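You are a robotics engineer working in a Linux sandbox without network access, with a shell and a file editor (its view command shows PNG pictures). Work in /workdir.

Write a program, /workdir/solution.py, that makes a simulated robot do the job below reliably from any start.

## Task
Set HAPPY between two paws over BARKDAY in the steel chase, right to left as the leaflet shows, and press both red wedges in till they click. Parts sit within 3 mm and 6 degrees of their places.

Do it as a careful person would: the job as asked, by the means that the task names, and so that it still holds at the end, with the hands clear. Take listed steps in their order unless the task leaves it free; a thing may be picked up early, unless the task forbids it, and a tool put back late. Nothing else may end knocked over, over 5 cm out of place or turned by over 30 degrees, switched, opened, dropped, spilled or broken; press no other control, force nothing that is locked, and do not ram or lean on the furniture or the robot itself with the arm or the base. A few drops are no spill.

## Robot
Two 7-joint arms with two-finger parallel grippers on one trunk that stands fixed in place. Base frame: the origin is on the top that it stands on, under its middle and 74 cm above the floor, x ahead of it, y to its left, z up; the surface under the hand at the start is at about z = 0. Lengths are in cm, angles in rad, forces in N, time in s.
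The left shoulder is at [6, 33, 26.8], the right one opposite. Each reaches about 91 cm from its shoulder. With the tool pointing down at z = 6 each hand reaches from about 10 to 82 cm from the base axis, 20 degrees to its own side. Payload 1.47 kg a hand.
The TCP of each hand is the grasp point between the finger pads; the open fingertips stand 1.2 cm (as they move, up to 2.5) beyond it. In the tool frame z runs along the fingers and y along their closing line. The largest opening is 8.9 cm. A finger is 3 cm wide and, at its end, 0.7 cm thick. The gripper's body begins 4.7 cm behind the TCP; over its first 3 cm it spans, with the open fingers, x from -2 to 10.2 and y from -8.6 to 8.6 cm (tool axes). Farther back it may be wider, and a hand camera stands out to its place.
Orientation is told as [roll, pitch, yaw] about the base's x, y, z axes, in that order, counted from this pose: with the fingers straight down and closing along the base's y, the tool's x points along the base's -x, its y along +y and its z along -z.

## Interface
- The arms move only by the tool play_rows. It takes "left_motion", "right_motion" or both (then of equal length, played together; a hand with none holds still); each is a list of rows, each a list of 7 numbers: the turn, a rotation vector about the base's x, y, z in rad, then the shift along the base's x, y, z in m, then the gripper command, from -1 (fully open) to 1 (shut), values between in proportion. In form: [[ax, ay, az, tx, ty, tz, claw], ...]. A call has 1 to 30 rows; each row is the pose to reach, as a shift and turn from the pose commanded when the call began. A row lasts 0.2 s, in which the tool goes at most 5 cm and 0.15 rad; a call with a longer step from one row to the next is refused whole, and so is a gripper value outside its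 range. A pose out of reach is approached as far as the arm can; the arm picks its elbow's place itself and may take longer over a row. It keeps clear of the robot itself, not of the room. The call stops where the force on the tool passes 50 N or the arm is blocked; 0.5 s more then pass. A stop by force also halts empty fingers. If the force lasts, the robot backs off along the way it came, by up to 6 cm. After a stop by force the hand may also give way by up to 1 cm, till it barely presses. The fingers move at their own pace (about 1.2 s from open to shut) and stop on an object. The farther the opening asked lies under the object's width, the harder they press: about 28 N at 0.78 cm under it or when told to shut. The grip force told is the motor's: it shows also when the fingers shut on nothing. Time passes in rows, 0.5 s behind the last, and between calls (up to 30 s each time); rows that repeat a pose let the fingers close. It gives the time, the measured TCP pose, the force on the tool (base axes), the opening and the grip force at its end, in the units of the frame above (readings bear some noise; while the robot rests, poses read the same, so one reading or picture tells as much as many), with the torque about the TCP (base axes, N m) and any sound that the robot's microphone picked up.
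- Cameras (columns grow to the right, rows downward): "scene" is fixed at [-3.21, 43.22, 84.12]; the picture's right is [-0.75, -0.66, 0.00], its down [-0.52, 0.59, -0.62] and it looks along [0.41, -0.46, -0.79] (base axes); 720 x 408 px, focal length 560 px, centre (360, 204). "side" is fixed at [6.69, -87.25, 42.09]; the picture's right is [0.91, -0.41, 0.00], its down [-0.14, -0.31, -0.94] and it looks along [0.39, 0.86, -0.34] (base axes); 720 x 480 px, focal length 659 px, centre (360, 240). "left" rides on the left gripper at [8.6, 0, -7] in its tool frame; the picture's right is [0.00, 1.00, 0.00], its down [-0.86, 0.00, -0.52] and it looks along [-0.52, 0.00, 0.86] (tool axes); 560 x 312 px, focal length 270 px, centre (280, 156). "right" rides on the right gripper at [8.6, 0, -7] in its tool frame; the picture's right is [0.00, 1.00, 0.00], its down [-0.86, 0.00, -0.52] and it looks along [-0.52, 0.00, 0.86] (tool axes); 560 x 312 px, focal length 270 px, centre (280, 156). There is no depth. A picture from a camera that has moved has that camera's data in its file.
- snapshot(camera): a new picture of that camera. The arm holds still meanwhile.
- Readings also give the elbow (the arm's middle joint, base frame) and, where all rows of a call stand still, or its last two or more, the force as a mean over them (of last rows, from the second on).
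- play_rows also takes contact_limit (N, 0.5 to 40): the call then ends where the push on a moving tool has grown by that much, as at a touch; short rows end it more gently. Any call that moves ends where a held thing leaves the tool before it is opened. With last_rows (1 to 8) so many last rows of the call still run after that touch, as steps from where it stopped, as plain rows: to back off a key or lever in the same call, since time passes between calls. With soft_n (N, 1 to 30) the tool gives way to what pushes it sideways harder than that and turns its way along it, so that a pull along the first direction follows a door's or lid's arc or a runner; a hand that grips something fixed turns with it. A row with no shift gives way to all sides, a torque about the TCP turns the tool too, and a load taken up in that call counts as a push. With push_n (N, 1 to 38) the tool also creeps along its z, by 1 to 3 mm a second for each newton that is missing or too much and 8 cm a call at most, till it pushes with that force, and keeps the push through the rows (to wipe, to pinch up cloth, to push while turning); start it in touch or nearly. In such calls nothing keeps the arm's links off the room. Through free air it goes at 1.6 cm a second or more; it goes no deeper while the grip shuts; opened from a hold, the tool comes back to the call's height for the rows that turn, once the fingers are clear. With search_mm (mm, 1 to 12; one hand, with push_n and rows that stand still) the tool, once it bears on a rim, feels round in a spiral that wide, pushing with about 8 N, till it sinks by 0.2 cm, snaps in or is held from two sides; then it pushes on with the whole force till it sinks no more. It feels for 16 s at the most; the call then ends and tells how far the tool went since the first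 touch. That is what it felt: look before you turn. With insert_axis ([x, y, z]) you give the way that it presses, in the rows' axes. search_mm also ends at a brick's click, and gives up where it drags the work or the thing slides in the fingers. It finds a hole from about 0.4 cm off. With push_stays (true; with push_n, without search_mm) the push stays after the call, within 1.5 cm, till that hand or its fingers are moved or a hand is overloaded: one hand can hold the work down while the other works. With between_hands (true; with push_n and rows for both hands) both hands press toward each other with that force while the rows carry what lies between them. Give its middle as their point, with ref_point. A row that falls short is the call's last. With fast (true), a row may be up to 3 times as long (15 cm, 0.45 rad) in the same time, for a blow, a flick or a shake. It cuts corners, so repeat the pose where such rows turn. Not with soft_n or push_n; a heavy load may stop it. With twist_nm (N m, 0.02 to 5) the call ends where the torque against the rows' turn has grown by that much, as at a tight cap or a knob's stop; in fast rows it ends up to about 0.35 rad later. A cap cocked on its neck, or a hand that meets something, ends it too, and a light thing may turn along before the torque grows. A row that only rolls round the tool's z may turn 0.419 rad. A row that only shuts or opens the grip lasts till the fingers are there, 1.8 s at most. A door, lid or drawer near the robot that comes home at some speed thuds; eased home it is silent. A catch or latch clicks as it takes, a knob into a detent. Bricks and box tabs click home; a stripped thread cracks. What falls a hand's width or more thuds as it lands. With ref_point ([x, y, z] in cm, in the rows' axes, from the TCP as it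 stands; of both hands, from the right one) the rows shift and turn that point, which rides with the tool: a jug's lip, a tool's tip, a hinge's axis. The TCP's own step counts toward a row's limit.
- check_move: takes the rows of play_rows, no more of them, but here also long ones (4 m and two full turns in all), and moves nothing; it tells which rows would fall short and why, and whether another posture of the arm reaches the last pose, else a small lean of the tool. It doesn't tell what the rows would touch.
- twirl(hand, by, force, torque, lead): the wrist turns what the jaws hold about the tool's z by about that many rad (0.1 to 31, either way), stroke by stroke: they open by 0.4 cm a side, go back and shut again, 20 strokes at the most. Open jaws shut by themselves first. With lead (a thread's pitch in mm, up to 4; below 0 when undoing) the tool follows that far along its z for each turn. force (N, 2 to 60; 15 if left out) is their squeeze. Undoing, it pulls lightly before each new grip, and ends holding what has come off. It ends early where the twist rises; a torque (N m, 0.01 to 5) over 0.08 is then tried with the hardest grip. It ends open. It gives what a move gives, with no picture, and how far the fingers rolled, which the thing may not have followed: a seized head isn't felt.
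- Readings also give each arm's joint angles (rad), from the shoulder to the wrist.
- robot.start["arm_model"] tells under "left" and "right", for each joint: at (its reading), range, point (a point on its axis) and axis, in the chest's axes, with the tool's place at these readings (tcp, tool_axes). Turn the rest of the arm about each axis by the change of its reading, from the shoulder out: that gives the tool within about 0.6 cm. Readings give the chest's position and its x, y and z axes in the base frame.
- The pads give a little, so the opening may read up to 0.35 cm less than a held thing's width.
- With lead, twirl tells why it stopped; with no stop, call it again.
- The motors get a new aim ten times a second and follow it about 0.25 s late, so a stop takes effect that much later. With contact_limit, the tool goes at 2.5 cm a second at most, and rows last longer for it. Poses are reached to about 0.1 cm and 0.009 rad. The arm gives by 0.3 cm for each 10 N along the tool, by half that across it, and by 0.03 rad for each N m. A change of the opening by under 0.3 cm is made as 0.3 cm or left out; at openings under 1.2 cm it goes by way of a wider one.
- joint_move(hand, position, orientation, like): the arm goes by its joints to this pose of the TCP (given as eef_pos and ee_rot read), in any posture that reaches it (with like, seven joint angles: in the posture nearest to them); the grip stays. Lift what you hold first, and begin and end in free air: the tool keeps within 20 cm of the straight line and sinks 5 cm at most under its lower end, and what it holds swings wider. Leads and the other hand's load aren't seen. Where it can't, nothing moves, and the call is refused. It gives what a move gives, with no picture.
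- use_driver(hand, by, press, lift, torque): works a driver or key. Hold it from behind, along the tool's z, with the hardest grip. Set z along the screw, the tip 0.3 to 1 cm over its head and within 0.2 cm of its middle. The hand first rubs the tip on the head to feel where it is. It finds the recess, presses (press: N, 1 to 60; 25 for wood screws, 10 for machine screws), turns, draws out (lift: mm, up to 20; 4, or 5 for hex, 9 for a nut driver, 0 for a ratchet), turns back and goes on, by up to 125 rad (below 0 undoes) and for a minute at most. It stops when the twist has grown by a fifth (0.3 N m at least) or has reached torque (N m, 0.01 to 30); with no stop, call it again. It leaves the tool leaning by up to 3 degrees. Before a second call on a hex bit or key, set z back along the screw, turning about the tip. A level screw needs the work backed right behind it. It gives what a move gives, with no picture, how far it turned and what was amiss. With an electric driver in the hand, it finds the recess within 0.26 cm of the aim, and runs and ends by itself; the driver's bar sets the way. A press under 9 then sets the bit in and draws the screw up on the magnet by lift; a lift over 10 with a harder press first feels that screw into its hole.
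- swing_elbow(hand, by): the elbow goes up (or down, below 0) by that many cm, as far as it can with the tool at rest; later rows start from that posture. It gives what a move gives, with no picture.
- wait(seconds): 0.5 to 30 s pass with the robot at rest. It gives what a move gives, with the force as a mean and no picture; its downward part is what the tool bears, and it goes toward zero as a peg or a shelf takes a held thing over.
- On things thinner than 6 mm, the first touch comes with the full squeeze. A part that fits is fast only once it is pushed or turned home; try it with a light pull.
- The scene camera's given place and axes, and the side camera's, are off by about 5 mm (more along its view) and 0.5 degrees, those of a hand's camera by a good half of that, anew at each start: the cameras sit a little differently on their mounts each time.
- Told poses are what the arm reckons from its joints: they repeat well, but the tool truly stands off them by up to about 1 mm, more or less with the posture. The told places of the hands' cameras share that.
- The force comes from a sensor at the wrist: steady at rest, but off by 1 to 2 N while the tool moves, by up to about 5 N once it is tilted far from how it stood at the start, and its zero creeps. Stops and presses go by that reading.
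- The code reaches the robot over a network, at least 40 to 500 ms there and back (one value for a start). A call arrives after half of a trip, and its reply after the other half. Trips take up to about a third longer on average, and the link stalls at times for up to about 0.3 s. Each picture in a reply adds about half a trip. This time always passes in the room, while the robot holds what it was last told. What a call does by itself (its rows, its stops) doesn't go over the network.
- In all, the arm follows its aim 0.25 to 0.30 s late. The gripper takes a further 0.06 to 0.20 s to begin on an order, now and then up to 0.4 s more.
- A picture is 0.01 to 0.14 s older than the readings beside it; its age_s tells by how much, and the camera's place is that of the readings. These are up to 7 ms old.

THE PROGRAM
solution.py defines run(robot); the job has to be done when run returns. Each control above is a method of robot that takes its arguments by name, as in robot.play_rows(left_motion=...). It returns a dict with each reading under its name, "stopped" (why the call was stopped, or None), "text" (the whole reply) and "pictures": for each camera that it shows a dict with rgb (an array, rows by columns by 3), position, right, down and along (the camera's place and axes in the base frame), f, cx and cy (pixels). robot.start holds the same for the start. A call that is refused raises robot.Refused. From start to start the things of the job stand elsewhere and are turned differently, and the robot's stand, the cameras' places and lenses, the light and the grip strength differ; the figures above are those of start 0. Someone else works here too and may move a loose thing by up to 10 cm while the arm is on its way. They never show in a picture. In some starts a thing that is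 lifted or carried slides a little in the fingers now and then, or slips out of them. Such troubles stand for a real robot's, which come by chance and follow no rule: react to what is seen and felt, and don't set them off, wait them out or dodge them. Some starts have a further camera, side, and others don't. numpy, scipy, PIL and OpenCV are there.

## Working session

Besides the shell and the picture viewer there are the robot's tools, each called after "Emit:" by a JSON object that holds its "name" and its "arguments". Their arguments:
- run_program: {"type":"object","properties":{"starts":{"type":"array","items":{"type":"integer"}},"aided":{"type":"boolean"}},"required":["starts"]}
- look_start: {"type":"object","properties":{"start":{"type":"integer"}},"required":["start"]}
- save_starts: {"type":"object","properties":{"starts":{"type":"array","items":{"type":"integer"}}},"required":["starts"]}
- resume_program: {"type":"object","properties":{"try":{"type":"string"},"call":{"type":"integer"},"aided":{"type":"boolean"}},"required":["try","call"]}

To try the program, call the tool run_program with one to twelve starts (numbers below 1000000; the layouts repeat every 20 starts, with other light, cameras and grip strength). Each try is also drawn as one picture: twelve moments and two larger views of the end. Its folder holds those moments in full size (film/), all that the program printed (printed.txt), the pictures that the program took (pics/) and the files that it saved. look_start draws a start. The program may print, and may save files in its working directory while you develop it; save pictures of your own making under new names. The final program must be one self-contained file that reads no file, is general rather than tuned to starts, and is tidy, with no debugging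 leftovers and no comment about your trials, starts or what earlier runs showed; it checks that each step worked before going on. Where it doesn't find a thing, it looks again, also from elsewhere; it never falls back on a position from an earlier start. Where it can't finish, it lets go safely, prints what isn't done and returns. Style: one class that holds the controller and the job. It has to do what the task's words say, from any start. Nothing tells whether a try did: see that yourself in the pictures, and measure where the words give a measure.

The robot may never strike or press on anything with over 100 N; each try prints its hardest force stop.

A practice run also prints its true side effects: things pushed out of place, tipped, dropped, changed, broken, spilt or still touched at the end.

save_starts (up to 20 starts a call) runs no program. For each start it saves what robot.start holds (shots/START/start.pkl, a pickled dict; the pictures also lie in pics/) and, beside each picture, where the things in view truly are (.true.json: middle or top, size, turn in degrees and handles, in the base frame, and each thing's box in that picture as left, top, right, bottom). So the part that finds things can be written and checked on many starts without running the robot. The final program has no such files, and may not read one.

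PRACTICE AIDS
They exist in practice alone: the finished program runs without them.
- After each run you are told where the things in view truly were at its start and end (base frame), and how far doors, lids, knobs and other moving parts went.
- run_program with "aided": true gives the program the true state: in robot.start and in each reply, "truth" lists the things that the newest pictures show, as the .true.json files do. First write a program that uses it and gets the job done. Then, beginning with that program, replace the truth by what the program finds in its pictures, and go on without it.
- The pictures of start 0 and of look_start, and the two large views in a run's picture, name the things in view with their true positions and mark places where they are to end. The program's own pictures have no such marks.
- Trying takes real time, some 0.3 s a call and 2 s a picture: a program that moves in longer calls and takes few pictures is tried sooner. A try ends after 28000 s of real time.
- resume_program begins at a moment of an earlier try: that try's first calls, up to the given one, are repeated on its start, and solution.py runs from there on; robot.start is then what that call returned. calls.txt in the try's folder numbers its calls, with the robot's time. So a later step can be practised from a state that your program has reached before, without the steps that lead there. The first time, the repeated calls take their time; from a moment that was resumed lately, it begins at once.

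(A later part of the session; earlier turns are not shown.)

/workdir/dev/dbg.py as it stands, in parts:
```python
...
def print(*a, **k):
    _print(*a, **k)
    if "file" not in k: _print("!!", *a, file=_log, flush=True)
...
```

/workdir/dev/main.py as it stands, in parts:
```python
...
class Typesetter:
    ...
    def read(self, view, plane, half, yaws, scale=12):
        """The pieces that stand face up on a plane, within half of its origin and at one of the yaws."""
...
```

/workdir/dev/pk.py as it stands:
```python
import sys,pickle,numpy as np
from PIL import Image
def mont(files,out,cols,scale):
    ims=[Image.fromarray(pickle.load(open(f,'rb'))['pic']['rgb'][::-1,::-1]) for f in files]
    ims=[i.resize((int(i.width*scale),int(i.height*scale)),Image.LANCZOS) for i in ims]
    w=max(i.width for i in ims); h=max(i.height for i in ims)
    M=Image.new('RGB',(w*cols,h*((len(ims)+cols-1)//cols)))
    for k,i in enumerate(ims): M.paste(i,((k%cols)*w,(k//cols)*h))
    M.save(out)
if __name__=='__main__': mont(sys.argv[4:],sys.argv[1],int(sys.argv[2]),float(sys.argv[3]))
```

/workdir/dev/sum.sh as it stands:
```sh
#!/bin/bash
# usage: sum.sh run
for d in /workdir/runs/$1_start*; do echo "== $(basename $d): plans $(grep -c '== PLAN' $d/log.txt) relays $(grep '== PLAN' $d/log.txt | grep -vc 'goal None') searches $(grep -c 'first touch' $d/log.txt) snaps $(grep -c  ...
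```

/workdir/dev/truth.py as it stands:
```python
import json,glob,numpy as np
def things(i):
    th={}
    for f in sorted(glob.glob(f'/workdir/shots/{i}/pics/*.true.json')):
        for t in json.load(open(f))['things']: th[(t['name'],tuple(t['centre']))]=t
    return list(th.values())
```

Emit:
{"name": "run_program", "arguments": {"starts": [23,24,26,27,32,33,39,28,38,20,22,25], "aided": true}}

```text
start 23: the program ran to its end; ended at 1105 s after 511 calls; force stops 0; side effects: none; picture: runs/014_start23/film.png
truly, at the start (base frame, cm): steel type chase middle [26.9, -3.4, 0.9], turned -90.0 degrees; paw print type middle [26.2, 19.5, 3.6], turned -127.0 degrees; letter h type middle [25.2, -41.4, 3.6], turned -106.0 degrees; letter a type middle [23.7, 16.2, 3.6], turned -127.0 degrees; letter p type middle [23.9, 26.5, 3.6], turned -127.0 degrees; letter p type middle [28.6, -29.3, 3.6], turned -106.0 degrees; letter y type middle [33.7, 29.7, 3.6], turned -127.0 degrees; paw print type middle [24.0, -23.6, 3.6], turned -106.0 degrees; letter b type middle [28.7, 22.9, 3.6], turned -127.0 degrees; letter a type middle [18.9, 19.7, 3.6], turned -127.0 degrees; letter r type middle [21.7, -31.7, 3.6], turned -106.0 degrees; letter k type middle [28.9, 33.2, 3.6], turned -127.0 degrees; letter d type middle [29.7, -25.3, 3.6], turned -106.0 degrees; letter a type middle [26.4, -37.4, 3.6], turned -106.0 degrees; letter y type middle [20.6, -35.8, 3.6], turned -106.0 degrees; red locking wedge middle [21.4, 23.1, 3.5], turned -127.0 degrees
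truly, at the end (base frame, cm): steel type chase middle [27.0, -3.4, 0.9], turned -90.0 degrees; paw print type middle [29.4, -10.5, 1.9], turned -90.0 degrees; letter h type middle [29.3, -8.3, 1.9], turned -90.0 degrees; letter a type middle [29.3, -6.1, 1.9], turned -90.0 degrees; letter p type middle [29.3, -4.1, 1.9], turned -90.0 degrees; letter p type middle [29.4, -2.2, 1.9], turned -90.0 degrees; letter y type middle [29.4, -0.2, 1.9], turned -90.0 degrees; paw print type middle [29.4, 2.1, 1.9], turned -91.0 degrees; letter b type middle [24.6, -10.6, 1.9], turned -90.0 degrees; letter a type middle [24.6, -8.5, 1.9], turned -90.0 degrees; letter r type middle [24.6, -6.4, 1.9], turned -90.0 degrees; letter k type middle [24.6, -4.3, 1.9], turned -90.0 degrees; letter d type middle [24.6, -2.1, 1.9], turned -90.0 degrees; letter a type middle [24.6, 0.0, 1.9], turned -90.0 degrees; letter y type middle [24.6, 2.2, 1.9], turned -90.0 degrees; red locking wedge middle [29.4, 4.0, 1.8], turned -90.0 degrees
Taking stock again: a wedge did not click
Taking stock again: a wedge did not click

start 24: the program ran to its end; ended at 911 s after 369 calls; force stops 0; side effects: none; picture: runs/014_start24/film.png
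truly, at the start (base frame, cm): steel type chase middle [22.6, -14.7, 0.9], turned 93.0 degrees; paw print type middle [24.5, 10.2, 3.6], turned -72.0 degrees; letter h type middle [29.5, -50.6, 3.6], turned -94.0 degrees; letter a type middle [25.8, 6.2, 3.6], turned -72.0 degrees; letter p type middle [17.4, 12.3, 3.6], turned -72.0 degrees; letter p type middle [30.4, -38.1, 3.6], turned -94.0 degrees; letter y type middle [20.5, 22.1, 3.6], turned -72.0 degrees; paw print type middle [24.7, -33.5, 3.6], turned -94.0 degrees; letter b type middle [23.1, 14.2, 3.6], turned -72.0 degrees; letter a type middle [20.1, 4.3, 3.6], turned -72.0 degrees; letter r type middle [24.1, -41.8, 3.6], turned -94.0 degrees; letter k type middle [14.8, 20.2, 3.6], turned -72.0 degrees; letter d type middle [30.7, -33.9, 3.6], turned -94.0 degrees; letter a type middle [29.8, -46.4, 3.6], turned -94.0 degrees; letter y type middle [23.8, -46.0, 3.6], turned -94.0 degrees; red locking wedge middle [18.8, 8.3, 3.5], turned -72.0 degrees
truly, at the end (base frame, cm): steel type chase middle [22.6, -14.7, 0.9], turned 93.0 degrees; paw print type middle [19.9, -7.8, 1.9], turned 93.0 degrees; letter h type middle [20.0, -10.0, 1.9], turned 93.0 degrees; letter a type middle [20.1, -12.2, 1.9], turned 93.0 degrees; letter p type middle [20.2, -14.2, 1.9], turned 93.0 degrees; letter p type middle [20.3, -16.1, 1.9], turned 93.0 degrees; letter y type middle [20.4, -18.1, 1.9], turned 93.0 degrees; paw print type middle [31.7, -7.2, 1.2], turned -96.0 degrees; letter b type middle [23.1, 14.2, 3.6], turned -72.0 degrees; letter a type middle [20.1, 4.3, 3.6], turned -72.0 degrees; letter r type middle [24.1, -41.8, 3.6], turned -94.0 degrees; letter k type middle [14.8, 20.2, 3.6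], turned -72.0 degrees; letter d type middle [30.7, -33.9, 3.6], turned -94.0 degrees; letter a type middle [29.8, -46.4, 3.6], turned -94.0 degrees; letter y type middle [23.8, -46.0, 3.6], turned -94.0 degrees; red locking wedge middle [18.8, 8.3, 3.5], turned -72.0 degrees
Taking stock again: the chase is not where it was
Taking stock again: the paw is no longer between the fingers
Taking stock again: no paw is in sight and within reach
Taking stock again: no paw is in sight and within reach
Taking stock again: no paw is in sight and within reach
Taking stock again: no paw is in sight and within reach
Taking stock again: no paw is in sight and within reach
Taking stock again: no paw is in sight and within reach
Not done: the paw in line 1
Not done: the B in line 2
Not done: the A in line 2
Not done: the R in line 2
Not done: the K in line 2
Not done: the D in line 2
Not done: the A in line 2
Not done: the Y in line 2
Not done: the wedge in line 1
Not done: the wedge in line 2

start 26: the program ran to its end; ended at 821 s after 421 calls; force stops 0; side effects: none; picture: runs/014_start26/film.png
truly, at the start (base frame, cm): steel type chase middle [28.3, -9.4, 0.9], turned 158.0 degrees; paw print type middle [28.0, 12.6, 3.6], turned -98.0 degrees; letter h type middle [27.4, -42.8, 3.6], turned -115.0 degrees; letter a type middle [27.4, 8.4, 3.6], turned -98.0 degrees; letter p type middle [22.6, 17.5, 3.6], turned -98.0 degrees; letter p type middle [32.7, -31.4, 3.6], turned -115.0 degrees; letter y type middle [29.7, 25.1, 3.6], turned -98.0 degrees; paw print type middle [29.1, -25.1, 3.6], turned -115.0 degrees; letter b type middle [28.5, 16.8, 3.6], turned -98.0 degrees; letter a type middle [21.5, 9.2, 3.6], turned -98.0 degrees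; letter r type middle [25.5, -32.7, 3.6], turned -115.0 degrees; letter k type middle [23.7, 25.9, 3.6], turned -98.0 degrees; letter d type middle [34.5, -27.6, 3.6], turned -115.0 degrees; letter a type middle [29.2, -39.0, 3.6], turned -115.0 degrees; letter y type middle [23.8, -36.5, 3.6], turned -115.0 degrees; red locking wedge middle [22.0, 13.4, 3.5], turned -98.0 degrees
truly, at the end (base frame, cm): steel type chase middle [28.3, -9.4, 0.9], turned 159.0 degrees; paw print type middle [20.9, -9.1, 1.9], turned 159.0 degrees; letter h type middle [23.0, -9.9, 1.9], turned 159.0 degrees; letter a type middle [25.0, -10.6, 1.9], turned 159.0 degrees; letter p type middle [26.9, -11.4, 1.9], turned 159.0 degrees; letter p type middle [28.7, -12.1, 1.9], turned 159.0 degrees; letter y type middle [30.5, -12.9, 1.9], turned 159.0 degrees; paw print type middle [32.6, -13.7, 1.9], turned 159.0 degrees; letter b type middle [22.5, -4.6, 1.9], turned 159.0 degrees; letter a type middle [24.5, -5.3, 1.9], turned 159.0 degrees; letter r type middle [26.5, -6.1, 1.9], turned 159.0 degrees; letter k type middle [28.4, -6.9, 1.9], turned 159.0 degrees; letter d type middle [30.4, -7.6, 1.9], turned 158.0 degrees; letter a type middle [32.4, -8.4, 1.9], turned 159.0 degrees; letter y type middle [34.5, -9.2, 1.9], turned 158.0 degrees; red locking wedge middle [34.4, -14.4, 1.8], turned 159.0 degrees

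start 27: the program ran to its end; ended at 1202 s after 544 calls; force stops 0; side effects: none; picture: runs/014_start27/film.png
truly, at the start (base frame, cm): steel type chase middle [25.5, -0.6, 0.9], turned 149.0 degrees; paw print type middle [22.9, 19.4, 3.6], turned -104.0 degrees; letter h type middle [24.2, -36.0, 3.6], turned -104.0 degrees; letter a type middle [21.9, 15.4, 3.6], turned -104.0 degrees; letter p type middle [18.2, 25.0, 3.6], turned -104.0 degrees; letter p type middle [27.2, -23.7, 3.6], turned -104.0 degrees; letter y type middle [26.1, 31.6, 3.6], turned -104.0 degrees; paw print type middle [22.3, -18.2, 3.6], turned -104.0 degrees; letter b type middle [24.0, 23.5, 3.6], turned -104.0 degrees; letter a type middle [16.1, 16.9, 3.6], turned -104.0 degrees; letter r type middle [20.3, -26.4, 3.6], turned -104.0 degrees; letter k type middle [20.3, 33.1, 3.6], turned -104.0 degrees; letter d type middle [28.2, -19.7, 3.6], turned -104.0 degrees; letter a type middle [25.2, -31.9, 3.6], turned -104.0 degrees; letter y type middle [19.3, -30.5, 3.6], turned -104.0 degrees; red locking wedge middle [17.1, 20.9, 3.5], turned -104.0 degrees
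truly, at the end (base frame, cm): steel type chase middle [25.5, -0.6, 0.9], turned 149.0 degrees; paw print type middle [18.2, 0.9, 1.9], turned 149.0 degrees; letter h type middle [20.1, -0.2, 1.9], turned 149.0 degrees; letter a type middle [22.0, -1.3, 1.9], turned 149.0 degrees; letter p type middle [23.7, -2.4, 1.9], turned 149.0 degrees; letter p type middle [25.4, -3.4, 1.9], turned 149.0 degrees; letter y type middle [27.1, -4.4, 1.9], turned 149.0 degrees; paw print type middle [29.0, -5.5, 1.9], turned 149.0 degrees; letter b type middle [20.6, 5.1, 1.9], turned 149.0 degrees; letter a type middle [22.4, 4.0, 1.9], turned 149.0 degrees; letter r type middle [24.2, 3.0, 1.9], turned 149.0 degrees; letter k type middle [26.0, 1.9, 1.9], turned 149.0 degrees; letter d type middle [27.8, 0.8, 1.9], turned 149.0 degrees; letter a type middle [29.7, -0.3, 1.9], turned 149.0 degrees; letter y type middle [31.5, -1.4, 1.9], turned 149.0 degrees; red locking wedge middle [30.7, -6.5, 1.8], turned 149.0 degrees
Taking stock again: there is no clear way for the hand
Taking stock again: the fingers met something over the A
Taking stock again: there is no clear way for the hand

start 32: the program ran to its end; ended at 416 s after 166 calls; force stops 0; side effects: none; picture: runs/014_start32/film.png
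truly, at the start (base frame, cm): steel type chase middle [20.4, -15.9, 0.9], turned -85.0 degrees; paw print type middle [20.1, 9.5, 3.6], turned -94.0 degrees; letter h type middle [24.2, -47.7, 3.6], turned -90.0 degrees; letter a type middle [19.8, 5.3, 3.6], turned -94.0 degrees; letter p type middle [14.4, 14.1, 3.6], turned -94.0 degrees; letter p type middle [24.3, -35.1, 3.6], turned -90.0 degrees; letter y type middle [21.0, 22.0, 3.6], turned -94.0 degrees; paw print type middle [18.4, -30.9, 3.6], turned -90.0 degrees; letter b type middle [20.4, 13.7, 3.6], turned -94.0 degrees; letter a type middle [13.8, 5.7, 3.6], turned -94.0 degrees; letter r type middle [18.3, -39.3, 3.6], turned -90.0 degrees; letter k type middle [15.0, 22.5, 3.6], turned -94.0 degrees; letter d type middle [24.4, -30.9, 3.6], turned -90.0 degrees; letter a type middle [24.3, -43.5, 3.6], turned -90.0 degrees; letter y type middle [18.3, -43.5, 3.6], turned -90.0 degrees; red locking wedge middle [14.1, 9.9, 3.5], turned -94.0 degrees
truly, at the end (base frame, cm): steel type chase middle [20.4, -15.9, 0.9], turned -85.0 degrees; paw print type middle [20.1, 9.5, 3.6], turned -94.0 degrees; letter h type middle [24.2, -47.7, 3.6], turned -90.0 degrees; letter a type middle [19.8, 5.3, 3.6], turned -94.0 degrees; letter p type middle [14.4, 14.1, 3.6], turned -94.0 degrees; letter p type middle [24.3, -35.1, 3.6], turned -90.0 degrees; letter y type middle [21.0, 22.0, 3.6], turned -94.0 degrees; paw print type middle [18.4, -30.9, 3.6], turned -90.0 degrees; letter b type middle [20.4, 13.7, 3.6], turned -94.0 degrees; letter a type middle [13.8, 5.7, 3.6], turned -94.0 degrees; letter r type middle [18.3, -39.3, 3.6], turned -90.0 degrees; letter k type middle [15.0, 22.5,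 3.6], turned -94.0 degrees; letter d type middle [24.4, -30.9, 3.6], turned -90.0 degrees; letter a type middle [24.3, -43.5, 3.6], turned -90.0 degrees; letter y type middle [18.3, -43.5, 3.6], turned -90.0 degrees; red locking wedge middle [14.1, 9.9, 3.5], turned -94.0 degrees
Taking stock again: the arm fell short
Taking stock again: the arm fell short
Taking stock again: the arm fell short
Taking stock again: the arm fell short
Taking stock again: the arm fell short
Taking stock again: the arm fell short
Taking stock again: the arm fell short
Taking stock again: the arm fell short
Not done: the paw in line 1
Not done: the H in line 1
Not done: the A in line 1
Not done: the P in line 1
Not done: the P in line 1
Not done: the Y in line 1
Not done: the paw in line 1
Not done: the B in line 2
Not done: the A in line 2
Not done: the R in line 2
Not done: the K in line 2
Not done: the D in line 2
Not done: the A in line 2
Not done: the Y in line 2
Not done: the wedge in line 1
Not done: the wedge in line 2

start 33: the program ran to its end; ended at 435 s after 157 calls; force stops 0; side effects: none; picture: runs/014_start33/film.png
truly, at the start (base frame, cm): steel type chase middle [27.8, -20.3, 0.9], turned -81.0 degrees; paw print type middle [25.0, 6.4, 3.6], turned -56.0 degrees; letter h type middle [31.4, -55.3, 3.6], turned -72.0 degrees; letter a type middle [27.4, 3.0, 3.6], turned -56.0 degrees; letter p type middle [17.7, 6.5, 3.6], turned -56.0 degrees; letter p type middle [27.6, -43.4, 3.6], turned -72.0 degrees; letter y type middle [17.9, 16.8, 3.6], turned -56.0 degrees; paw print type middle [20.5, -41.2, 3.6], turned -72.0 degrees; letter b type middle [22.6, 9.9, 3.6], turned -56.0 degrees; letter a type middle [22.5, -0.4, 3.6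], turned -56.0 degrees; letter r type middle [23.1, -49.2, 3.6], turned -72.0 degrees; letter k type middle [12.9, 13.4, 3.6], turned -56.0 degrees; letter d type middle [26.3, -39.4, 3.6], turned -72.0 degrees; letter a type middle [30.1, -51.3, 3.6], turned -72.0 degrees; letter y type middle [24.4, -53.2, 3.6], turned -72.0 degrees; red locking wedge middle [20.1, 3.0, 3.5], turned -56.0 degrees
truly, at the end (base frame, cm): steel type chase middle [27.8, -20.3, 0.9], turned -81.0 degrees; paw print type middle [25.0, 6.4, 3.6], turned -56.0 degrees; letter h type middle [31.4, -55.3, 3.6], turned -72.0 degrees; letter a type middle [27.4, 3.0, 3.6], turned -56.0 degrees; letter p type middle [17.7, 6.5, 3.6], turned -56.0 degrees; letter p type middle [27.6, -43.4, 3.6], turned -72.0 degrees; letter y type middle [17.9, 16.8, 3.6], turned -56.0 degrees; paw print type middle [20.5, -41.2, 3.6], turned -72.0 degrees; letter b type middle [22.6, 9.9, 3.6], turned -56.0 degrees; letter a type middle [22.5, -0.4, 3.6], turned -56.0 degrees; letter r type middle [23.1, -49.2, 3.6], turned -72.0 degrees; letter k type middle [12.9, 13.4, 3.6], turned -56.0 degrees; letter d type middle [26.3, -39.4, 3.6], turned -72.0 degrees; letter a type middle [30.1, -51.3, 3.6], turned -72.0 degrees; letter y type middle [24.4, -53.2, 3.6], turned -72.0 degrees; red locking wedge middle [20.1, 3.0, 3.5], turned -56.0 degrees
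Taking stock again: there is no clear way for the hand
Taking stock again: there is no clear way for the hand
Taking stock again: there is no clear way for the hand
Taking stock again: there is no clear way for the hand
Taking stock again: there is no clear way for the hand
Taking stock again: there is no clear way for the hand
Taking stock again: there is no clear way for the hand
Taking stock again: there is no clear way for the hand
Not done: the paw in line 1
Not done: the H in line 1
Not done: the A in line 1
Not done: the P in line 1
Not done: the P in line 1
Not done: the Y in line 1
Not done: the paw in line 1
Not done: the B in line 2
Not done: the A in line 2
Not done: the R in line 2
Not done: the K in line 2
Not done: the D in line 2
Not done: the A in line 2
Not done: the Y in line 2
Not done: the wedge in line 1
Not done: the wedge in line 2

start 39: the program ran to its end; ended at 743 s after 376 calls; force stops 0; side effects: none; picture: runs/014_start39/film.png
truly, at the start (base frame, cm): steel type chase middle [35.7, -5.5, 0.9], turned 174.0 degrees; paw print type middle [35.6, 21.5, 3.6], turned -64.0 degrees; letter h type middle [36.2, -37.6, 3.6], turned -103.0 degrees; letter a type middle [37.4, 17.8, 3.6], turned -64.0 degrees; letter p type middle [28.3, 22.7, 3.6], turned -64.0 degrees; letter p type middle [39.0, -25.3, 3.6], turned -103.0 degrees; letter y type middle [30.1, 32.9, 3.6], turned -64.0 degrees; paw print type middle [34.1, -19.9, 3.6], turned -103.0 degrees; letter b type middle [33.7, 25.3, 3.6], turned -64.0 degrees; letter a type middle [32.0, 15.1, 3.6], turned -64.0 degrees; letter r type middle [32.2, -28.0, 3.6], turned -103.0 degrees; letter k type middle [24.7, 30.3, 3.6], turned -64.0 degrees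; letter d type middle [39.9, -21.2, 3.6], turned -103.0 degrees; letter a type middle [37.1, -33.5, 3.6], turned -103.0 degrees; letter y type middle [31.2, -32.1, 3.6], turned -103.0 degrees; red locking wedge middle [30.2, 18.9, 3.5], turned -64.0 degrees
truly, at the end (base frame, cm): steel type chase middle [35.7, -5.5, 0.9], turned 174.0 degrees; paw print type middle [28.4, -7.1, 1.9], turned 174.0 degrees; letter h type middle [30.6, -7.4, 1.9], turned 174.0 degrees; letter a type middle [32.8, -7.6, 1.9], turned 174.0 degrees; letter p type middle [34.8, -7.8, 1.9], turned 174.0 degrees; letter p type middle [36.7, -8.0, 1.9], turned 174.0 degrees; letter y type middle [38.7, -8.2, 1.9], turned 174.0 degrees; paw print type middle [40.9, -8.4, 1.9], turned 174.0 degrees; letter b type middle [28.8, -2.3, 1.9], turned 174.0 degrees; letter a type middle [30.9, -2.5, 1.9], turned 174.0 degrees; letter r type middle [33.0, -2.8, 1.9], turned 174.0 degrees; letter k type middle [35.1, -3.0, 1.9], turned 174.0 degrees; letter d type middle [37.2, -3.2, 1.9], turned 174.0 degrees; letter a type middle [39.3, -3.4, 1.9], turned 174.0 degrees; letter y type middle [41.5, -3.7, 1.9], turned 174.0 degrees; red locking wedge middle [42.8, -8.6, 1.8], turned 174.0 degrees

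start 28: the program ran to its end; ended at 660 s after 268 calls; force stops 0; side effects: none; picture: runs/014_start28/film.png
truly, at the start (base frame, cm): steel type chase middle [31.2, -3.7, 0.9], turned -68.0 degrees; paw print type middle [29.3, 17.7, 3.6], turned -116.0 degrees; letter h type middle [34.4, -39.4, 3.6], turned -79.0 degrees; letter a type middle [27.5, 14.0, 3.6], turned -116.0 degrees; letter p type middle [25.8, 24.1, 3.6], turned -116.0 degrees; letter p type middle [32.1, -27.1, 3.6], turned -79.0 degrees; letter y type middle [34.9, 29.1, 3.6], turned -116.0 degrees; paw print type middle [25.4, -24.0, 3.6], turned -79.0 degrees; letter b type middle [31.2, 21.5, 3.6], turned -116.0 degrees; letter a type middle [22.1, 16.6, 3.6], turned -116.0 degrees; letter r type middle [26.9, -32.3, 3.6], turned -79.0 degrees; letter k type middle [29.5, 31.7, 3.6], turned -116.0 degrees; letter d type middle [31.3, -22.9, 3.6], turned -79.0 degrees; letter a type middle [33.6, -35.3, 3.6], turned -79.0 degrees; letter y type middle [27.7, -36.4, 3.6], turned -79.0 degrees; red locking wedge middle [24.0, 20.4, 3.5], turned -116.0 degrees
truly, at the end (base frame, cm): steel type chase middle [31.2, -3.7, 0.9], turned -68.0 degrees; paw print type middle [36.1, -9.3, 1.9], turned -68.0 degrees; letter h type middle [35.3, -7.3, 1.9], turned -68.0 degrees; letter a type middle [34.5, -5.3, 1.9], turned -68.0 degrees; letter p type middle [9.3, 1.3, 1.2], turned -118.0 degrees; letter p type middle [33.7, -3.4, 1.9], turned -68.0 degrees; letter y type middle [34.9, 29.1, 3.6], turned -116.0 degrees; paw print type middle [25.4, -24.0, 3.6], turned -80.0 degrees; letter b type middle [31.2, 21.5, 3.6], turned -116.0 degrees; letter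 a type middle [22.1, 16.6, 3.6], turned -116.0 degrees; letter r type middle [26.9, -32.3, 3.6], turned -80.0 degrees; letter k type middle [29.5, 31.7, 3.6], turned -116.0 degrees; letter d type middle [31.3, -22.9, 3.6], turned -80.0 degrees; letter a type middle [33.6, -35.3, 3.6], turned -80.0 degrees; letter y type middle [27.7, -36.4, 3.6], turned -80.0 degrees; red locking wedge middle [24.0, 20.4, 3.5], turned -116.0 degrees
Taking stock again: the P is no longer between the fingers
Taking stock again: no P is in sight and within reach
Taking stock again: no P is in sight and within reach
Taking stock again: no P is in sight and within reach
Taking stock again: no P is in sight and within reach
Taking stock again: no P is in sight and within reach
Taking stock again: no P is in sight and within reach
Taking stock again: no P is in sight and within reach
Not done: the P in line 1
Not done: the Y in line 1
Not done: the paw in line 1
Not done: the B in line 2
Not done: the A in line 2
Not done: the R in line 2
Not done: the K in line 2
Not done: the D in line 2
Not done: the A in line 2
Not done: the Y in line 2
Not done: the wedge in line 1
Not done: the wedge in line 2

start 38: the program ran to its end; ended at 799 s after 405 calls; force stops 0; side effects: none; picture: runs/014_start38/film.png
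truly, at the start (base frame, cm): steel type chase middle [30.6, -7.7, 0.9], turned 138.0 degrees; paw print type middle [33.9, 11.9, 3.6], turned -89.0 degrees; letter h type middle [30.3, -45.9, 3.6], turned -109.0 degrees; letter a type middle [34.0, 7.7, 3.6], turned -89.0 degrees; letter p type middle [27.8, 16.1, 3.6], turned -89.0 degrees; letter p type middle [34.4, -33.9, 3.6], turned -109.0 degrees; letter y type middle [33.7, 24.5, 3.6], turned -89.0 degrees; paw print type middle [30.1, -28.0, 3.6], turned -109.0 degrees; letter b type middle [33.8, 16.1, 3.6], turned -89.0 degrees; letter a type middle [28.0, 7.7, 3.6], turned -89.0 degrees; letter r type middle [27.4, -36.0, 3.6], turned -109.0 degrees; letter k type middle [27.7, 24.5, 3.6], turned -89.0 degrees; letter d type middle [35.8, -30.0, 3.6], turned -109.0 degrees; letter a type middle [31.7, -41.9, 3.6], turned -109.0 degrees; letter y type middle [26.0, -39.9, 3.6], turned -109.0 degrees; red locking wedge middle [27.9, 11.9, 3.5], turned -89.0 degrees
truly, at the end (base frame, cm): steel type chase middle [30.7, -7.7, 0.9], turned 138.0 degrees; paw print type middle [23.9, -4.7, 1.9], turned 138.0 degrees; letter h type middle [25.5, -6.2, 1.9], turned 138.0 degrees; letter a type middle [27.1, -7.6, 1.9], turned 138.0 degrees; letter p type middle [28.6, -9.0, 1.9], turned 138.0 degrees; letter p type middle [30.0, -10.3, 1.9], turned 138.0 degrees; letter y type middle [31.4, -11.7, 1.9], turned 138.0 degrees; paw print type middle [33.1, -13.2, 1.9], turned 138.0 degrees; letter b type middle [27.0, -1.1, 1.9], turned 138.0 degrees; letter a type middle [28.5, -2.5, 1.9], turned 138.0 degrees; letter r type middle [30.1, -3.9, 1.9], turned 138.0 degrees; letter k type middle [31.6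, -5.3, 1.9], turned 138.0 degrees; letter d type middle [33.2, -6.8, 1.9], turned 138.0 degrees; letter a type middle [34.8, -8.2, 1.9], turned 138.0 degrees; letter y type middle [36.4, -9.7, 1.9], turned 137.0 degrees; red locking wedge middle [34.6, -14.5, 1.8], turned 138.0 degrees

start 20: the program ran to its end; ended at 782 s after 371 calls; force stops 0; side effects: none; picture: runs/014_start20/film.png
truly, at the start (base frame, cm): steel type chase middle [37.1, -5.5, 0.9], turned 79.0 degrees; paw print type middle [36.2, 15.2, 3.6], turned -92.0 degrees; letter h type middle [43.0, -39.8, 3.6], turned -69.0 degrees; letter a type middle [36.0, 11.0, 3.6], turned -92.0 degrees; letter p type middle [30.3, 19.7, 3.6], turned -92.0 degrees; letter p type middle [38.4, -28.0, 3.6], turned -69.0 degrees; letter y type middle [36.7, 27.8, 3.6], turned -92.0 degrees; paw print type middle [31.3, -26.3, 3.6], turned -69.0 degrees; letter b type middle [36.3, 19.4, 3.6], turned -92.0 degrees; letter a type middle [30.0, 11.3, 3.6], turned -92.0 degrees; letter r type middle [34.4, -34.1, 3.6], turned -69.0 degrees; letter k type middle [30.7, 28.1, 3.6], turned -92.0 degrees; letter d type middle [36.9, -24.1, 3.6], turned -69.0 degrees; letter a type middle [41.5, -35.8, 3.6], turned -69.0 degrees; letter y type middle [35.9, -38.0, 3.6], turned -69.0 degrees; red locking wedge middle [30.2, 15.5, 3.5], turned -92.0 degrees
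truly, at the end (base frame, cm): steel type chase middle [37.1, -5.5, 0.9], turned 79.0 degrees; paw print type middle [36.0, 1.8, 1.9], turned 79.0 degrees; letter h type middle [35.6, -0.3, 1.9], turned 79.0 degrees; letter a type middle [35.2, -2.4, 1.9], turned 79.0 degrees; letter p type middle [34.8, -4.5, 1.9], turned 79.0 degrees; letter p type middle [34.5, -6.3, 1.9], turned 79.0 degrees; letter y type middle [34.1, -8.3, 1.9], turned 79.0 degrees; paw print type middle [33.7, -10.5, 1.9], turned 79.0 degrees; letter b type middle [40.8, 1.1, 1.9], turned 79.0 degrees; letter a type middle [40.4, -1.0, 1.9], turned 79.0 degrees; letter r type middle [40.0, -3.0, 1.9], turned 79.0 degrees; letter k type middle [39.6, -5.1, 1.9], turned 79.0 degrees; letter d type middle [39.2, -7.2, 1.9], turned 79.0 degrees; letter a type middle [38.8, -9.3, 1.9], turned 79.0 degrees; letter y type middle [38.4, -11.4, 1.9], turned 79.0 degrees; red locking wedge middle [33.4, -12.4, 1.8], turned 79.0 degrees

start 22: the program ran to its end; ended at 795 s after 340 calls; force stops 0; side effects: none; picture: runs/014_start22/film.png
truly, at the start (base frame, cm): steel type chase middle [34.0, -14.4, 0.9], turned 173.0 degrees; paw print type middle [38.8, 3.9, 3.6], turned -68.0 degrees; letter h type middle [41.2, -55.2, 3.6], turned -101.0 degrees; letter a type middle [40.3, 0.0, 3.6], turned -68.0 degrees; letter p type middle [31.6, 5.5, 3.6], turned -68.0 degrees; letter p type middle [43.5, -42.8, 3.6], turned -101.0 degrees; letter y type middle [34.0, 15.5, 3.6], turned -68.0 degrees; paw print type middle [38.4, -37.6, 3.6], turned -101.0 degrees; letter b type middle [37.2, 7.8, 3.6], turned -68.0 degrees; letter a type middle [34.8, -2.3, 3.6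], turned -68.0 degrees; letter r type middle [36.9, -45.8, 3.6], turned -101.0 degrees; letter k type middle [28.5, 13.3, 3.6], turned -68.0 degrees; letter d type middle [44.3, -38.7, 3.6], turned -101.0 degrees; letter a type middle [42.0, -51.1, 3.6], turned -101.0 degrees; letter y type middle [36.1, -50.0, 3.6], turned -101.0 degrees; red locking wedge middle [33.2, 1.6, 3.5], turned -68.0 degrees
truly, at the end (base frame, cm): steel type chase middle [34.0, -14.4, 0.9], turned 173.0 degrees; paw print type middle [26.7, -15.9, 1.9], turned 173.0 degrees; letter h type middle [28.9, -16.2, 1.9], turned 173.0 degrees; letter a type middle [31.0, -16.4, 1.9], turned 173.0 degrees; letter p type middle [33.1, -16.7, 1.9], turned 173.0 degrees; letter p type middle [35.0, -16.9, 1.9], turned 173.0 degrees; letter y type middle [37.0, -17.2, 1.9], turned 173.0 degrees; paw print type middle [39.1, -17.5, 1.9], turned 173.0 degrees; letter b type middle [38.0, -12.5, 2.3], turned 173.0 degrees; letter a type middle [34.7, -2.3, 3.6], turned -68.0 degrees; letter r type middle [36.8, -45.8, 3.6], turned -101.0 degrees; letter k type middle [28.4, 13.2, 3.6], turned -68.0 degrees; letter d type middle [44.3, -38.7, 3.6], turned -101.0 degrees; letter a type middle [42.0, -51.0, 3.6], turned -101.0 degrees; letter y type middle [36.1, -49.9, 3.6], turned -101.0 degrees; red locking wedge middle [33.1, 1.6, 3.5], turned -68.0 degrees
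Taking stock again: stopped in row 21 (right hand): the held thing left the tool; the commanded pose is now the measured one
Taking stock again: the B is not where it was
Taking stock again: the B is not where it was
Taking stock again: the B is not where it was
Taking stock again: the B is not where it was
Taking stock again: no B is in sight and within reach
Taking stock again: no B is in sight and within reach
Taking stock again: no B is in sight and within reach
Not done: the B in line 2
Not done: the A in line 2
Not done: the R in line 2
Not done: the K in line 2
Not done: the D in line 2
Not done: the A in line 2
Not done: the Y in line 2
Not done: the wedge in line 1
Not done: the wedge in line 2

start 25: the program ran to its end; ended at 799 s after 350 calls; force stops 0; side effects: none; picture: runs/014_start25/film.png
truly, at the start (base frame, cm): steel type chase middle [31.9, -13.9, 0.9], turned 53.0 degrees; paw print type middle [31.6, 9.7, 3.6], turned -91.0 degrees; letter h type middle [38.1, -49.8, 3.6], turned -92.0 degrees; letter a type middle [31.5, 5.5, 3.6], turned -91.0 degrees; letter p type middle [25.7, 14.0, 3.6], turned -91.0 degrees; letter p type middle [38.5, -37.2, 3.6], turned -92.0 degrees; letter y type middle [31.8, 22.3, 3.6], turned -91.0 degrees; paw print type middle [32.6, -32.9, 3.6], turned -92.0 degrees; letter b type middle [31.7, 13.9, 3.6], turned -91.0 degrees; letter a type middle [25.5, 5.6, 3.6], turned -91.0 degrees; letter r type middle [32.4, -41.3, 3.6], turned -92.0 degrees; letter k type middle [25.8, 22.4, 3.6], turned -91.0 degrees; letter d type middle [38.6, -33.0, 3.6], turned -92.0 degrees; letter a type middle [38.3, -45.6, 3.6], turned -92.0 degrees; letter y type middle [32.3, -45.5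, 3.6], turned -92.0 degrees; red locking wedge middle [25.6, 9.8, 3.5], turned -91.0 degrees
truly, at the end (base frame, cm): steel type chase middle [31.9, -13.9, 0.9], turned 53.0 degrees; paw print type middle [34.2, -6.8, 1.9], turned 53.0 degrees; letter h type middle [32.9, -8.6, 1.9], turned 53.0 degrees; letter a type middle [31.6, -10.3, 1.9], turned 53.0 degrees; letter p type middle [30.3, -11.9, 1.9], turned 53.0 degrees; letter p type middle [29.2, -13.4, 1.9], turned 53.0 degrees; letter y type middle [28.0, -15.0, 1.9], turned 53.0 degrees; paw print type middle [26.6, -16.8, 1.9], turned 53.0 degrees; letter b type middle [38.1, -9.6, 1.9], turned 53.0 degrees; letter a type middle [36.9, -11.3, 1.9], turned 53.0 degrees; letter r type middle [35.6, -13.0, 1.9], turned 53.0 degrees; letter k type middle [34.3, -14.7, 1.9], turned 53.0 degrees; letter d type middle [33.0, -16.4, 1.9], turned 53.0 degrees; letter a type middle [31.7, -18.1, 1.9], turned 53.0 degrees; letter y type middle [30.4, -19.8, 1.9], turned 53.0 degrees; red locking wedge middle [25.4, -18.4, 1.8], turned 52.0 degrees
```

```bash
cd /workdir; dev/sum.sh 014 0 2>/dev/null; show(){ n=$(grep -n '^!!' runs/014_start$1/log.txt | sed -n ${2}p | cut -d: -f1); sed -n "$((n-$3)),$((n+${4:-0}))p" runs/014_start$1/log.txt | cut -c1-${5:-170}; }; echo; echo 24; show 24 1 8 6; echo 28; show 28 1 8; echo 22; show 22 1 5; echo 32; show 32 1 2 0 330; echo 33; show 33 1 4
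```

```text
== 014_start20: plans 16 relays 0 searches 0 snaps 2
== 014_start22: plans 12 relays 0 searches 0 snaps 0
== 014_start23: plans 22 relays 6 searches 0 snaps 2
== 014_start24: plans 11 relays 3 searches 0 snaps 0
== 014_start25: plans 16 relays 0 searches 0 snaps 2
== 014_start26: plans 20 relays 4 searches 3 snaps 2
== 014_start27: plans 27 relays 10 searches 0 snaps 2
== 014_start28: plans 6 relays 1 searches 0 snaps 0
== 014_start32: plans 0 relays 0 searches 0 snaps 0
== 014_start33: plans 0 relays 0 searches 0 snaps 0
== 014_start38: plans 19 relays 3 searches 1 snaps 2
== 014_start39: plans 17 relays 1 searches 0 snaps 2

24
#177 387.4 l feed>shift>straight [32.69  0.32  3.66] [ 0.    0.   -1.25] F [0.2, 0.0, 0.1] op 3.72 j3 2.0 
   feed left 0.0
#178 388.9 l advance>pick>set_opening [32.69  0.32  3.67] [ 0.    0.   -1.25] F [0.0, -0.1, 0.3] op 2.52 j3 2.0 
#179 390.9 l advance>pick>straight [32.71  0.34 10.5 ] [ 0.    0.   -1.24] F [-0.1, -0.1, -0.4] op 2.52 j3 1.6 
#180 396.6 l advance>insert>travel [ 23.29 -14.23  10.54] [0.   0.   2.42] F [0.2, -0.1, -0.1] op 2.52 j3 2.3 
#181 399.2 l advance>insert>travel [ 20.36 -18.83  10.52] [ 0.   -0.    1.61] F [0.2, 0.1, 0.0] op 2.52 j3 2.5 
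#182 PIC 035 left advance>insert
   chase None
!! Taking stock again: the chase is not where it was
#183 403.6 l find_chase>view_of>travel [ 21.99 -14.91  17.78] [ 0.   0.  -3.1] F [0.0, -0.2, 0.0] op 2.52 j3 2.2 
#184 PIC 036 left free_hand>find_chase>view_of
   chase [0.   0.15 0.   0.54]
#185 406.4 l put_aside>put_down>travel [33.59  0.08 10.42] [-0.    0.   -3.11] F [0.0, 0.0, -0.2] op 2.52 j3 2.0 
#186 407.6 l put_aside>put_down>straight [33.6   0.04  7.14] [ 0.  -0.  -3.1] F [0.2, -0.1, 0.1] op 2.52 j3 2.1 
#187 412.2 l feed>shift>straight [33.55 -0.02  3.68] [ 0.   0.  -3.1] F [-0.1, 0.1, 0.4] op 2.52 j3 2.3 TOUCH
28
#115 265.1 l advance>pick>travel [17.32 -3.42 10.48] [ 0.   -0.    1.12] F [-0.1, -0.1, 0.3] op 3.71 j3 0.5 
#116 PIC 027 left advance>pick
   read P:0.90/0.98
   spot [0.01 0.07 0.   0.28]
#117 267.4 l advance>pick>straight [17.33 -3.36  5.83] [-0.    0.    1.12] F [0.3, 0.2, 0.4] op 3.71 j3 0.6 
#118 270.6 l feed>shift>straight [17.33 -3.4   3.68] [-0.    0.    1.12] F [-0.1, 0.5, -0.1] op 3.71 j3 0.5 
   feed left 0.0
#119 272.2 l advance>pick>set_opening [17.34 -3.4   3.69] [-0.    0.    1.12] F [-0.1, 0.5, 0.0] op 0.0 j3 0.5 
!! Taking stock again: the P is no longer between the fingers
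22
#166 345.7 r feed>shift>straight [36.88  8.18  6.09] [-0.    0.   -1.19] F [0.1, 0.4, 0.2] op 3.72 j3 0.2 
   feed left 0.0
#167 347.1 r advance>pick>set_opening [36.89  8.19  6.11] [-0.    0.   -1.19] F [0.3, 0.5, 0.3] op 2.52 j3 0.2 
#168 348.7 r advance>pick>straight [36.86  8.18 10.53] [-0.    0.   -1.19] F [0.2, 0.4, 0.1] op 2.52 j3 0.2 
#169 353.2 r advance>insert>travel [ 37.17 -12.46  10.55] [-0.   -0.    3.02] F [0.1, 0.3, 0.1] op 0.0 j3 0.0  stopped in row 21 (right hand): the held thing left the too
!! Taking stock again: stopped in row 21 (right hand): the held thing left the tool; the commanded pose is now the measured one
32
   chase [ 0.01 -0.04 -0.16 -0.03]
#27 60.8 l calibrate>view_of>travel [ 16.17 -16.82  19.07] [0.01 0.16 2.42] F [-0.1, 0.1, -0.2] op 4.0 j3 -0.0  left hand out of reach, approached as far as the arm can: row 4 (row 4: the arm would meet the other arm; short by 0.6 cm and 0.017 rad)
!! Taking stock again: the arm fell short
33
#17 45.5 l get_bearings>calibrate>set_opening [27.99 13.   38.02] [0.   0.35 0.  ] F [-0.1, -0.4, -0.2] op 4.0 j3 -0.4 
#18 49.1 l calibrate>view_of>travel [ 27.   -20.36  23.28] [-0.    0.   -0.29] F [-0.1, 0.1, 0.4] op 4.0 j3 -0.2 
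#19 PIC 003 left get_bearings>calibrate>view_of
   chase [-0.34  0.37  0.05  0.21]
!! Taking stock again: there is no clear way for the hand
```

```bash
cd /workdir; export PYTHONPATH=dev:$PYTHONPATH; show(){ n=$(grep -n '^!!' runs/014_start$1/log.txt | sed -n ${2}p | cut -d: -f1); sed -n "$((n-$3)),$((n+${4:-0}))p" runs/014_start$1/log.txt | cut -c1-${5:-135}; }; echo 23; show 23 1 24 | awk 'NR<5||NR%3==0||NR>21'; grep -n "heard" runs/014_start23/log.txt | cut -c1-150; echo 27; show 27 1 3; show 27 2 7; show 27 3 3; grep -h -B2 "first touch" runs/014_start26/log.txt runs/014_start38/log.txt | cut -c1-190 | grep -v "^--\|feed left"; grep -h "j3 -\?[12]\." runs/014_start*/log.txt | wc -l;  grep -c "j3 -\?[12]\." runs/014_start*/log.txt | tr '\n' ' '
python3 - <<'E'
from off import *
from pk import mont
import re
L=open('runs/014_start27/log.txt').read().split('\n'); k=[i for i,l in enumerate(L) if 'met something' in l][0]; p=[re.search(r'PIC (\d+)',l).group(1) for l in L[:k] if 'PIC' in l][-1]
L=open('runs/014_start22/log.txt').read().split('\n'); k=[i for i,l in enumerate(L) if 'B is not where' in l][0]; q=[re.search(r'PIC (\d+)',l).group(1) for l in L[:k] if 'PIC' in l][-3:]
mont(['runs/014_start24/035.pkl',f'runs/014_start27/{p}.pkl',*[f'runs/014_start22/{x}.pkl' for x in q],'runs/014_start28/028.pkl'],'tmp/a.png',3,1.1); print(p,q)
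E
```

```text
23
#397 874.7 r advance>lock>travel [24.62  4.11 10.47] [0. 0. 0.] F [0.0, -0.7, -0.9] op 0.0 j3 0.7 
#398 876.1 r advance>lock>straight [24.56  4.18  6.45] [ 0.  0. -0.] F [0.7, -0.7, -0.9] op 0.0 j3 0.6 
#399 878.5 r feed>shift>straight [24.64  4.22  5.4 ] [ 0.  0. -0.] F [0.3, -0.9, -0.2] op 0.0 j3 0.6 TOUCH
   feed left 0.55
#401 880.9 r lock>shift>straight [24.67  4.22  5.4 ] [0. 0. 0.] F [-0.6, -0.7, 3.8] op 0.0 j3 0.6 
#404 884.7 r lock>shift>straight [24.67  4.24  5.38] [ 0. -0. -0.] F [-1.0, -3.4, 11.1] op 0.0 j3 0.6 
#407 888.4 r lock>shift>straight [24.69  4.26  5.37] [ 0. -0. -0.] F [-2.4, -6.9, 19.0] op 0.0 j3 0.6 
#410 892.0 r lock>shift>straight [24.7   4.35  5.36] [-0. -0. -0.] F [-3.2, -8.2, 24.2] op 0.0 j3 0.6 
#413 895.8 r lock>shift>straight [24.71  4.38  5.3 ] [-0. -0. -0.] F [-5.1, -10.3, 31.5] op 0.0 j3 0.6 
#416 899.4 r lock>shift>straight [24.71  4.42  5.29] [-0. -0. -0.] F [-6.8, -13.7, 39.7] op 0.0 j3 0.6 
#417 900.6 r lock>shift>straight [24.71  4.42  5.28] [-0.01 -0.   -0.  ] F [-7.2, -14.9, 42.5] op 0.0 j3 0.6 
#418 902.6 r rise>shift>straight [24.66  4.19 10.5 ] [ 0.  0. -0.] F [0.2, -0.6, -0.7] op 0.0 j3 0.7 
#419 904.3 r advance>lock>set_opening [24.63  4.2  10.48] [ 0.  0. -0.] F [0.4, -0.4, -0.7] op 4.0 j3 0.7 
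!! Taking stock again: a wedge did not click
556:#362 789.2 r lock>shift>straight [29.44  4.26  5.27] [ 0. -0. -0.] F [-1.8, -6.9, 18.3] op 0.0 j3 0.2  heard: snap
739:#504 1087.8 r lock>shift>straight [24.63  4.28  5.24] [-0.01  0.    0.  ] F [-5.3, -10.9, 30.9] op 0.0 j3 0.6  heard: snap
27
   feed left 0.0
#256 561.5 l advance>pick>set_opening [ 20.46 -25.71   6.11] [0.01 0.   1.33] F [0.5, -1.4, -0.9] op 2.51 j3 0.6 
#257 563.1 l advance>pick>straight [ 20.44 -25.7   10.54] [0.01 0.   1.33] F [0.7, -0.9, -0.9] op 2.51 j3 0.7 
!! Taking stock again: there is no clear way for the hand
   read A:0.93/0.97
   spot [ 0.01 -0.06  0.   -0.51]
#348 773.8 r advance>pick>straight [ 25.65 -32.05   8.17] [-0.   -0.21  2.9 ] F [-0.1, 0.1, 0.2] op 3.14 j3 0.1 
#349 776.9 r feed>shift>straight [ 25.7  -32.07   6.25] [-0.   -0.21  2.9 ] F [-0.4, 0.0, 0.9] op 3.14 j3 0.1 TOUCH
#350 777.9 r feed>shift>straight [ 25.71 -32.07   6.26] [-0.   -0.21  2.9 ] F [-0.5, 0.0, 0.6] op 3.14 j3 0.1 
#351 779.2 r feed>shift>straight [ 25.75 -32.07   6.25] [-0.   -0.21  2.9 ] F [-0.2, 0.0, 0.1] op 3.14 j3 0.1 TOUCH
   feed left 0.29
!! Taking stock again: the fingers met something over the A
   feed left 0.0
#405 907.7 l advance>pick>set_opening [ 19.61 -29.44   6.12] [-0.    0.38  1.33] F [1.1, -1.6, -0.1] op 2.51 j3 0.5 
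#406 909.4 l advance>pick>straight [ 19.55 -29.5   10.56] [-0.    0.38  1.33] F [1.0, -2.0, -0.2] op 2.51 j3 0.5 
!! Taking stock again: there is no clear way for the hand
#98 200.7 r feed>shift>straight [ 25.97 -11.     5.19] [-0.01  0.    2.76] F [0.2, -1.2, 1.2] op 2.56 j3 0.5 TOUCH
#99 218.6 r advance>insert>sink [ 25.62 -10.97   4.33] [-0.01  0.    2.75] F [0.8, -5.1, 14.0] op 2.56 j3 0.5  the right tool went since the first touch: [-0.31, 0.03, -0.03]
#118 250.4 r feed>shift>straight [ 27.96 -11.84   5.1 ] [-0.   -0.    2.76] F [-0.4, -1.5, 0.9] op 2.52 j3 0.5 TOUCH
#119 252.7 r advance>insert>sink [ 27.86 -11.89   4.39] [-0.    0.    2.76] F [0.2, 0.1, 0.9] op 2.52 j3 0.5  the right tool went since the first touch: [-0.12, -0.06, -0.73] stopped in row 
#243 500.1 r feed>shift>straight [27.57 -6.48  5.07] [0.   0.   2.77] F [-0.6, -0.9, 0.6] op 2.52 j3 0.5 TOUCH
#244 507.7 r advance>insert>sink [27.53 -6.61  4.34] [-0.02  0.01  2.77] F [-0.3, 0.3, 0.7] op 2.52 j3 0.5  the right tool went since the first touch: [-0.03, -0.11, 0.0] stopped in row 2 (r
#273 561.4 r feed>shift>straight [34.04 -7.39  5.09] [-0.   0.   2.4] F [-0.8, -0.4, -0.1] op 2.52 j3 0.5 TOUCH
#274 563.8 r advance>insert>sink [34.   -7.43  4.35] [-0.   0.   2.4] F [-0.6, 0.4, 0.0] op 2.52 j3 0.5  the right tool went since the first touch: [-0.02, -0.01, -0.73] stopped in row 2 (ri
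434
runs/014_start20/log.txt:37 runs/014_start22/log.txt:21 runs/014_start23/log.txt:42 runs/014_start24/log.txt:82 runs/014_start25/log.txt:33 runs/014_start26/log.txt:49 runs/014_start27/log.txt:80 runs/014_start28/log.txt:16 runs/014_start32/log.txt:5 runs/014_start33/log.txt:10 runs/014_start38/log.txt:47 runs/014_start39/log.txt:12 065 ['044', '045', '046']
```

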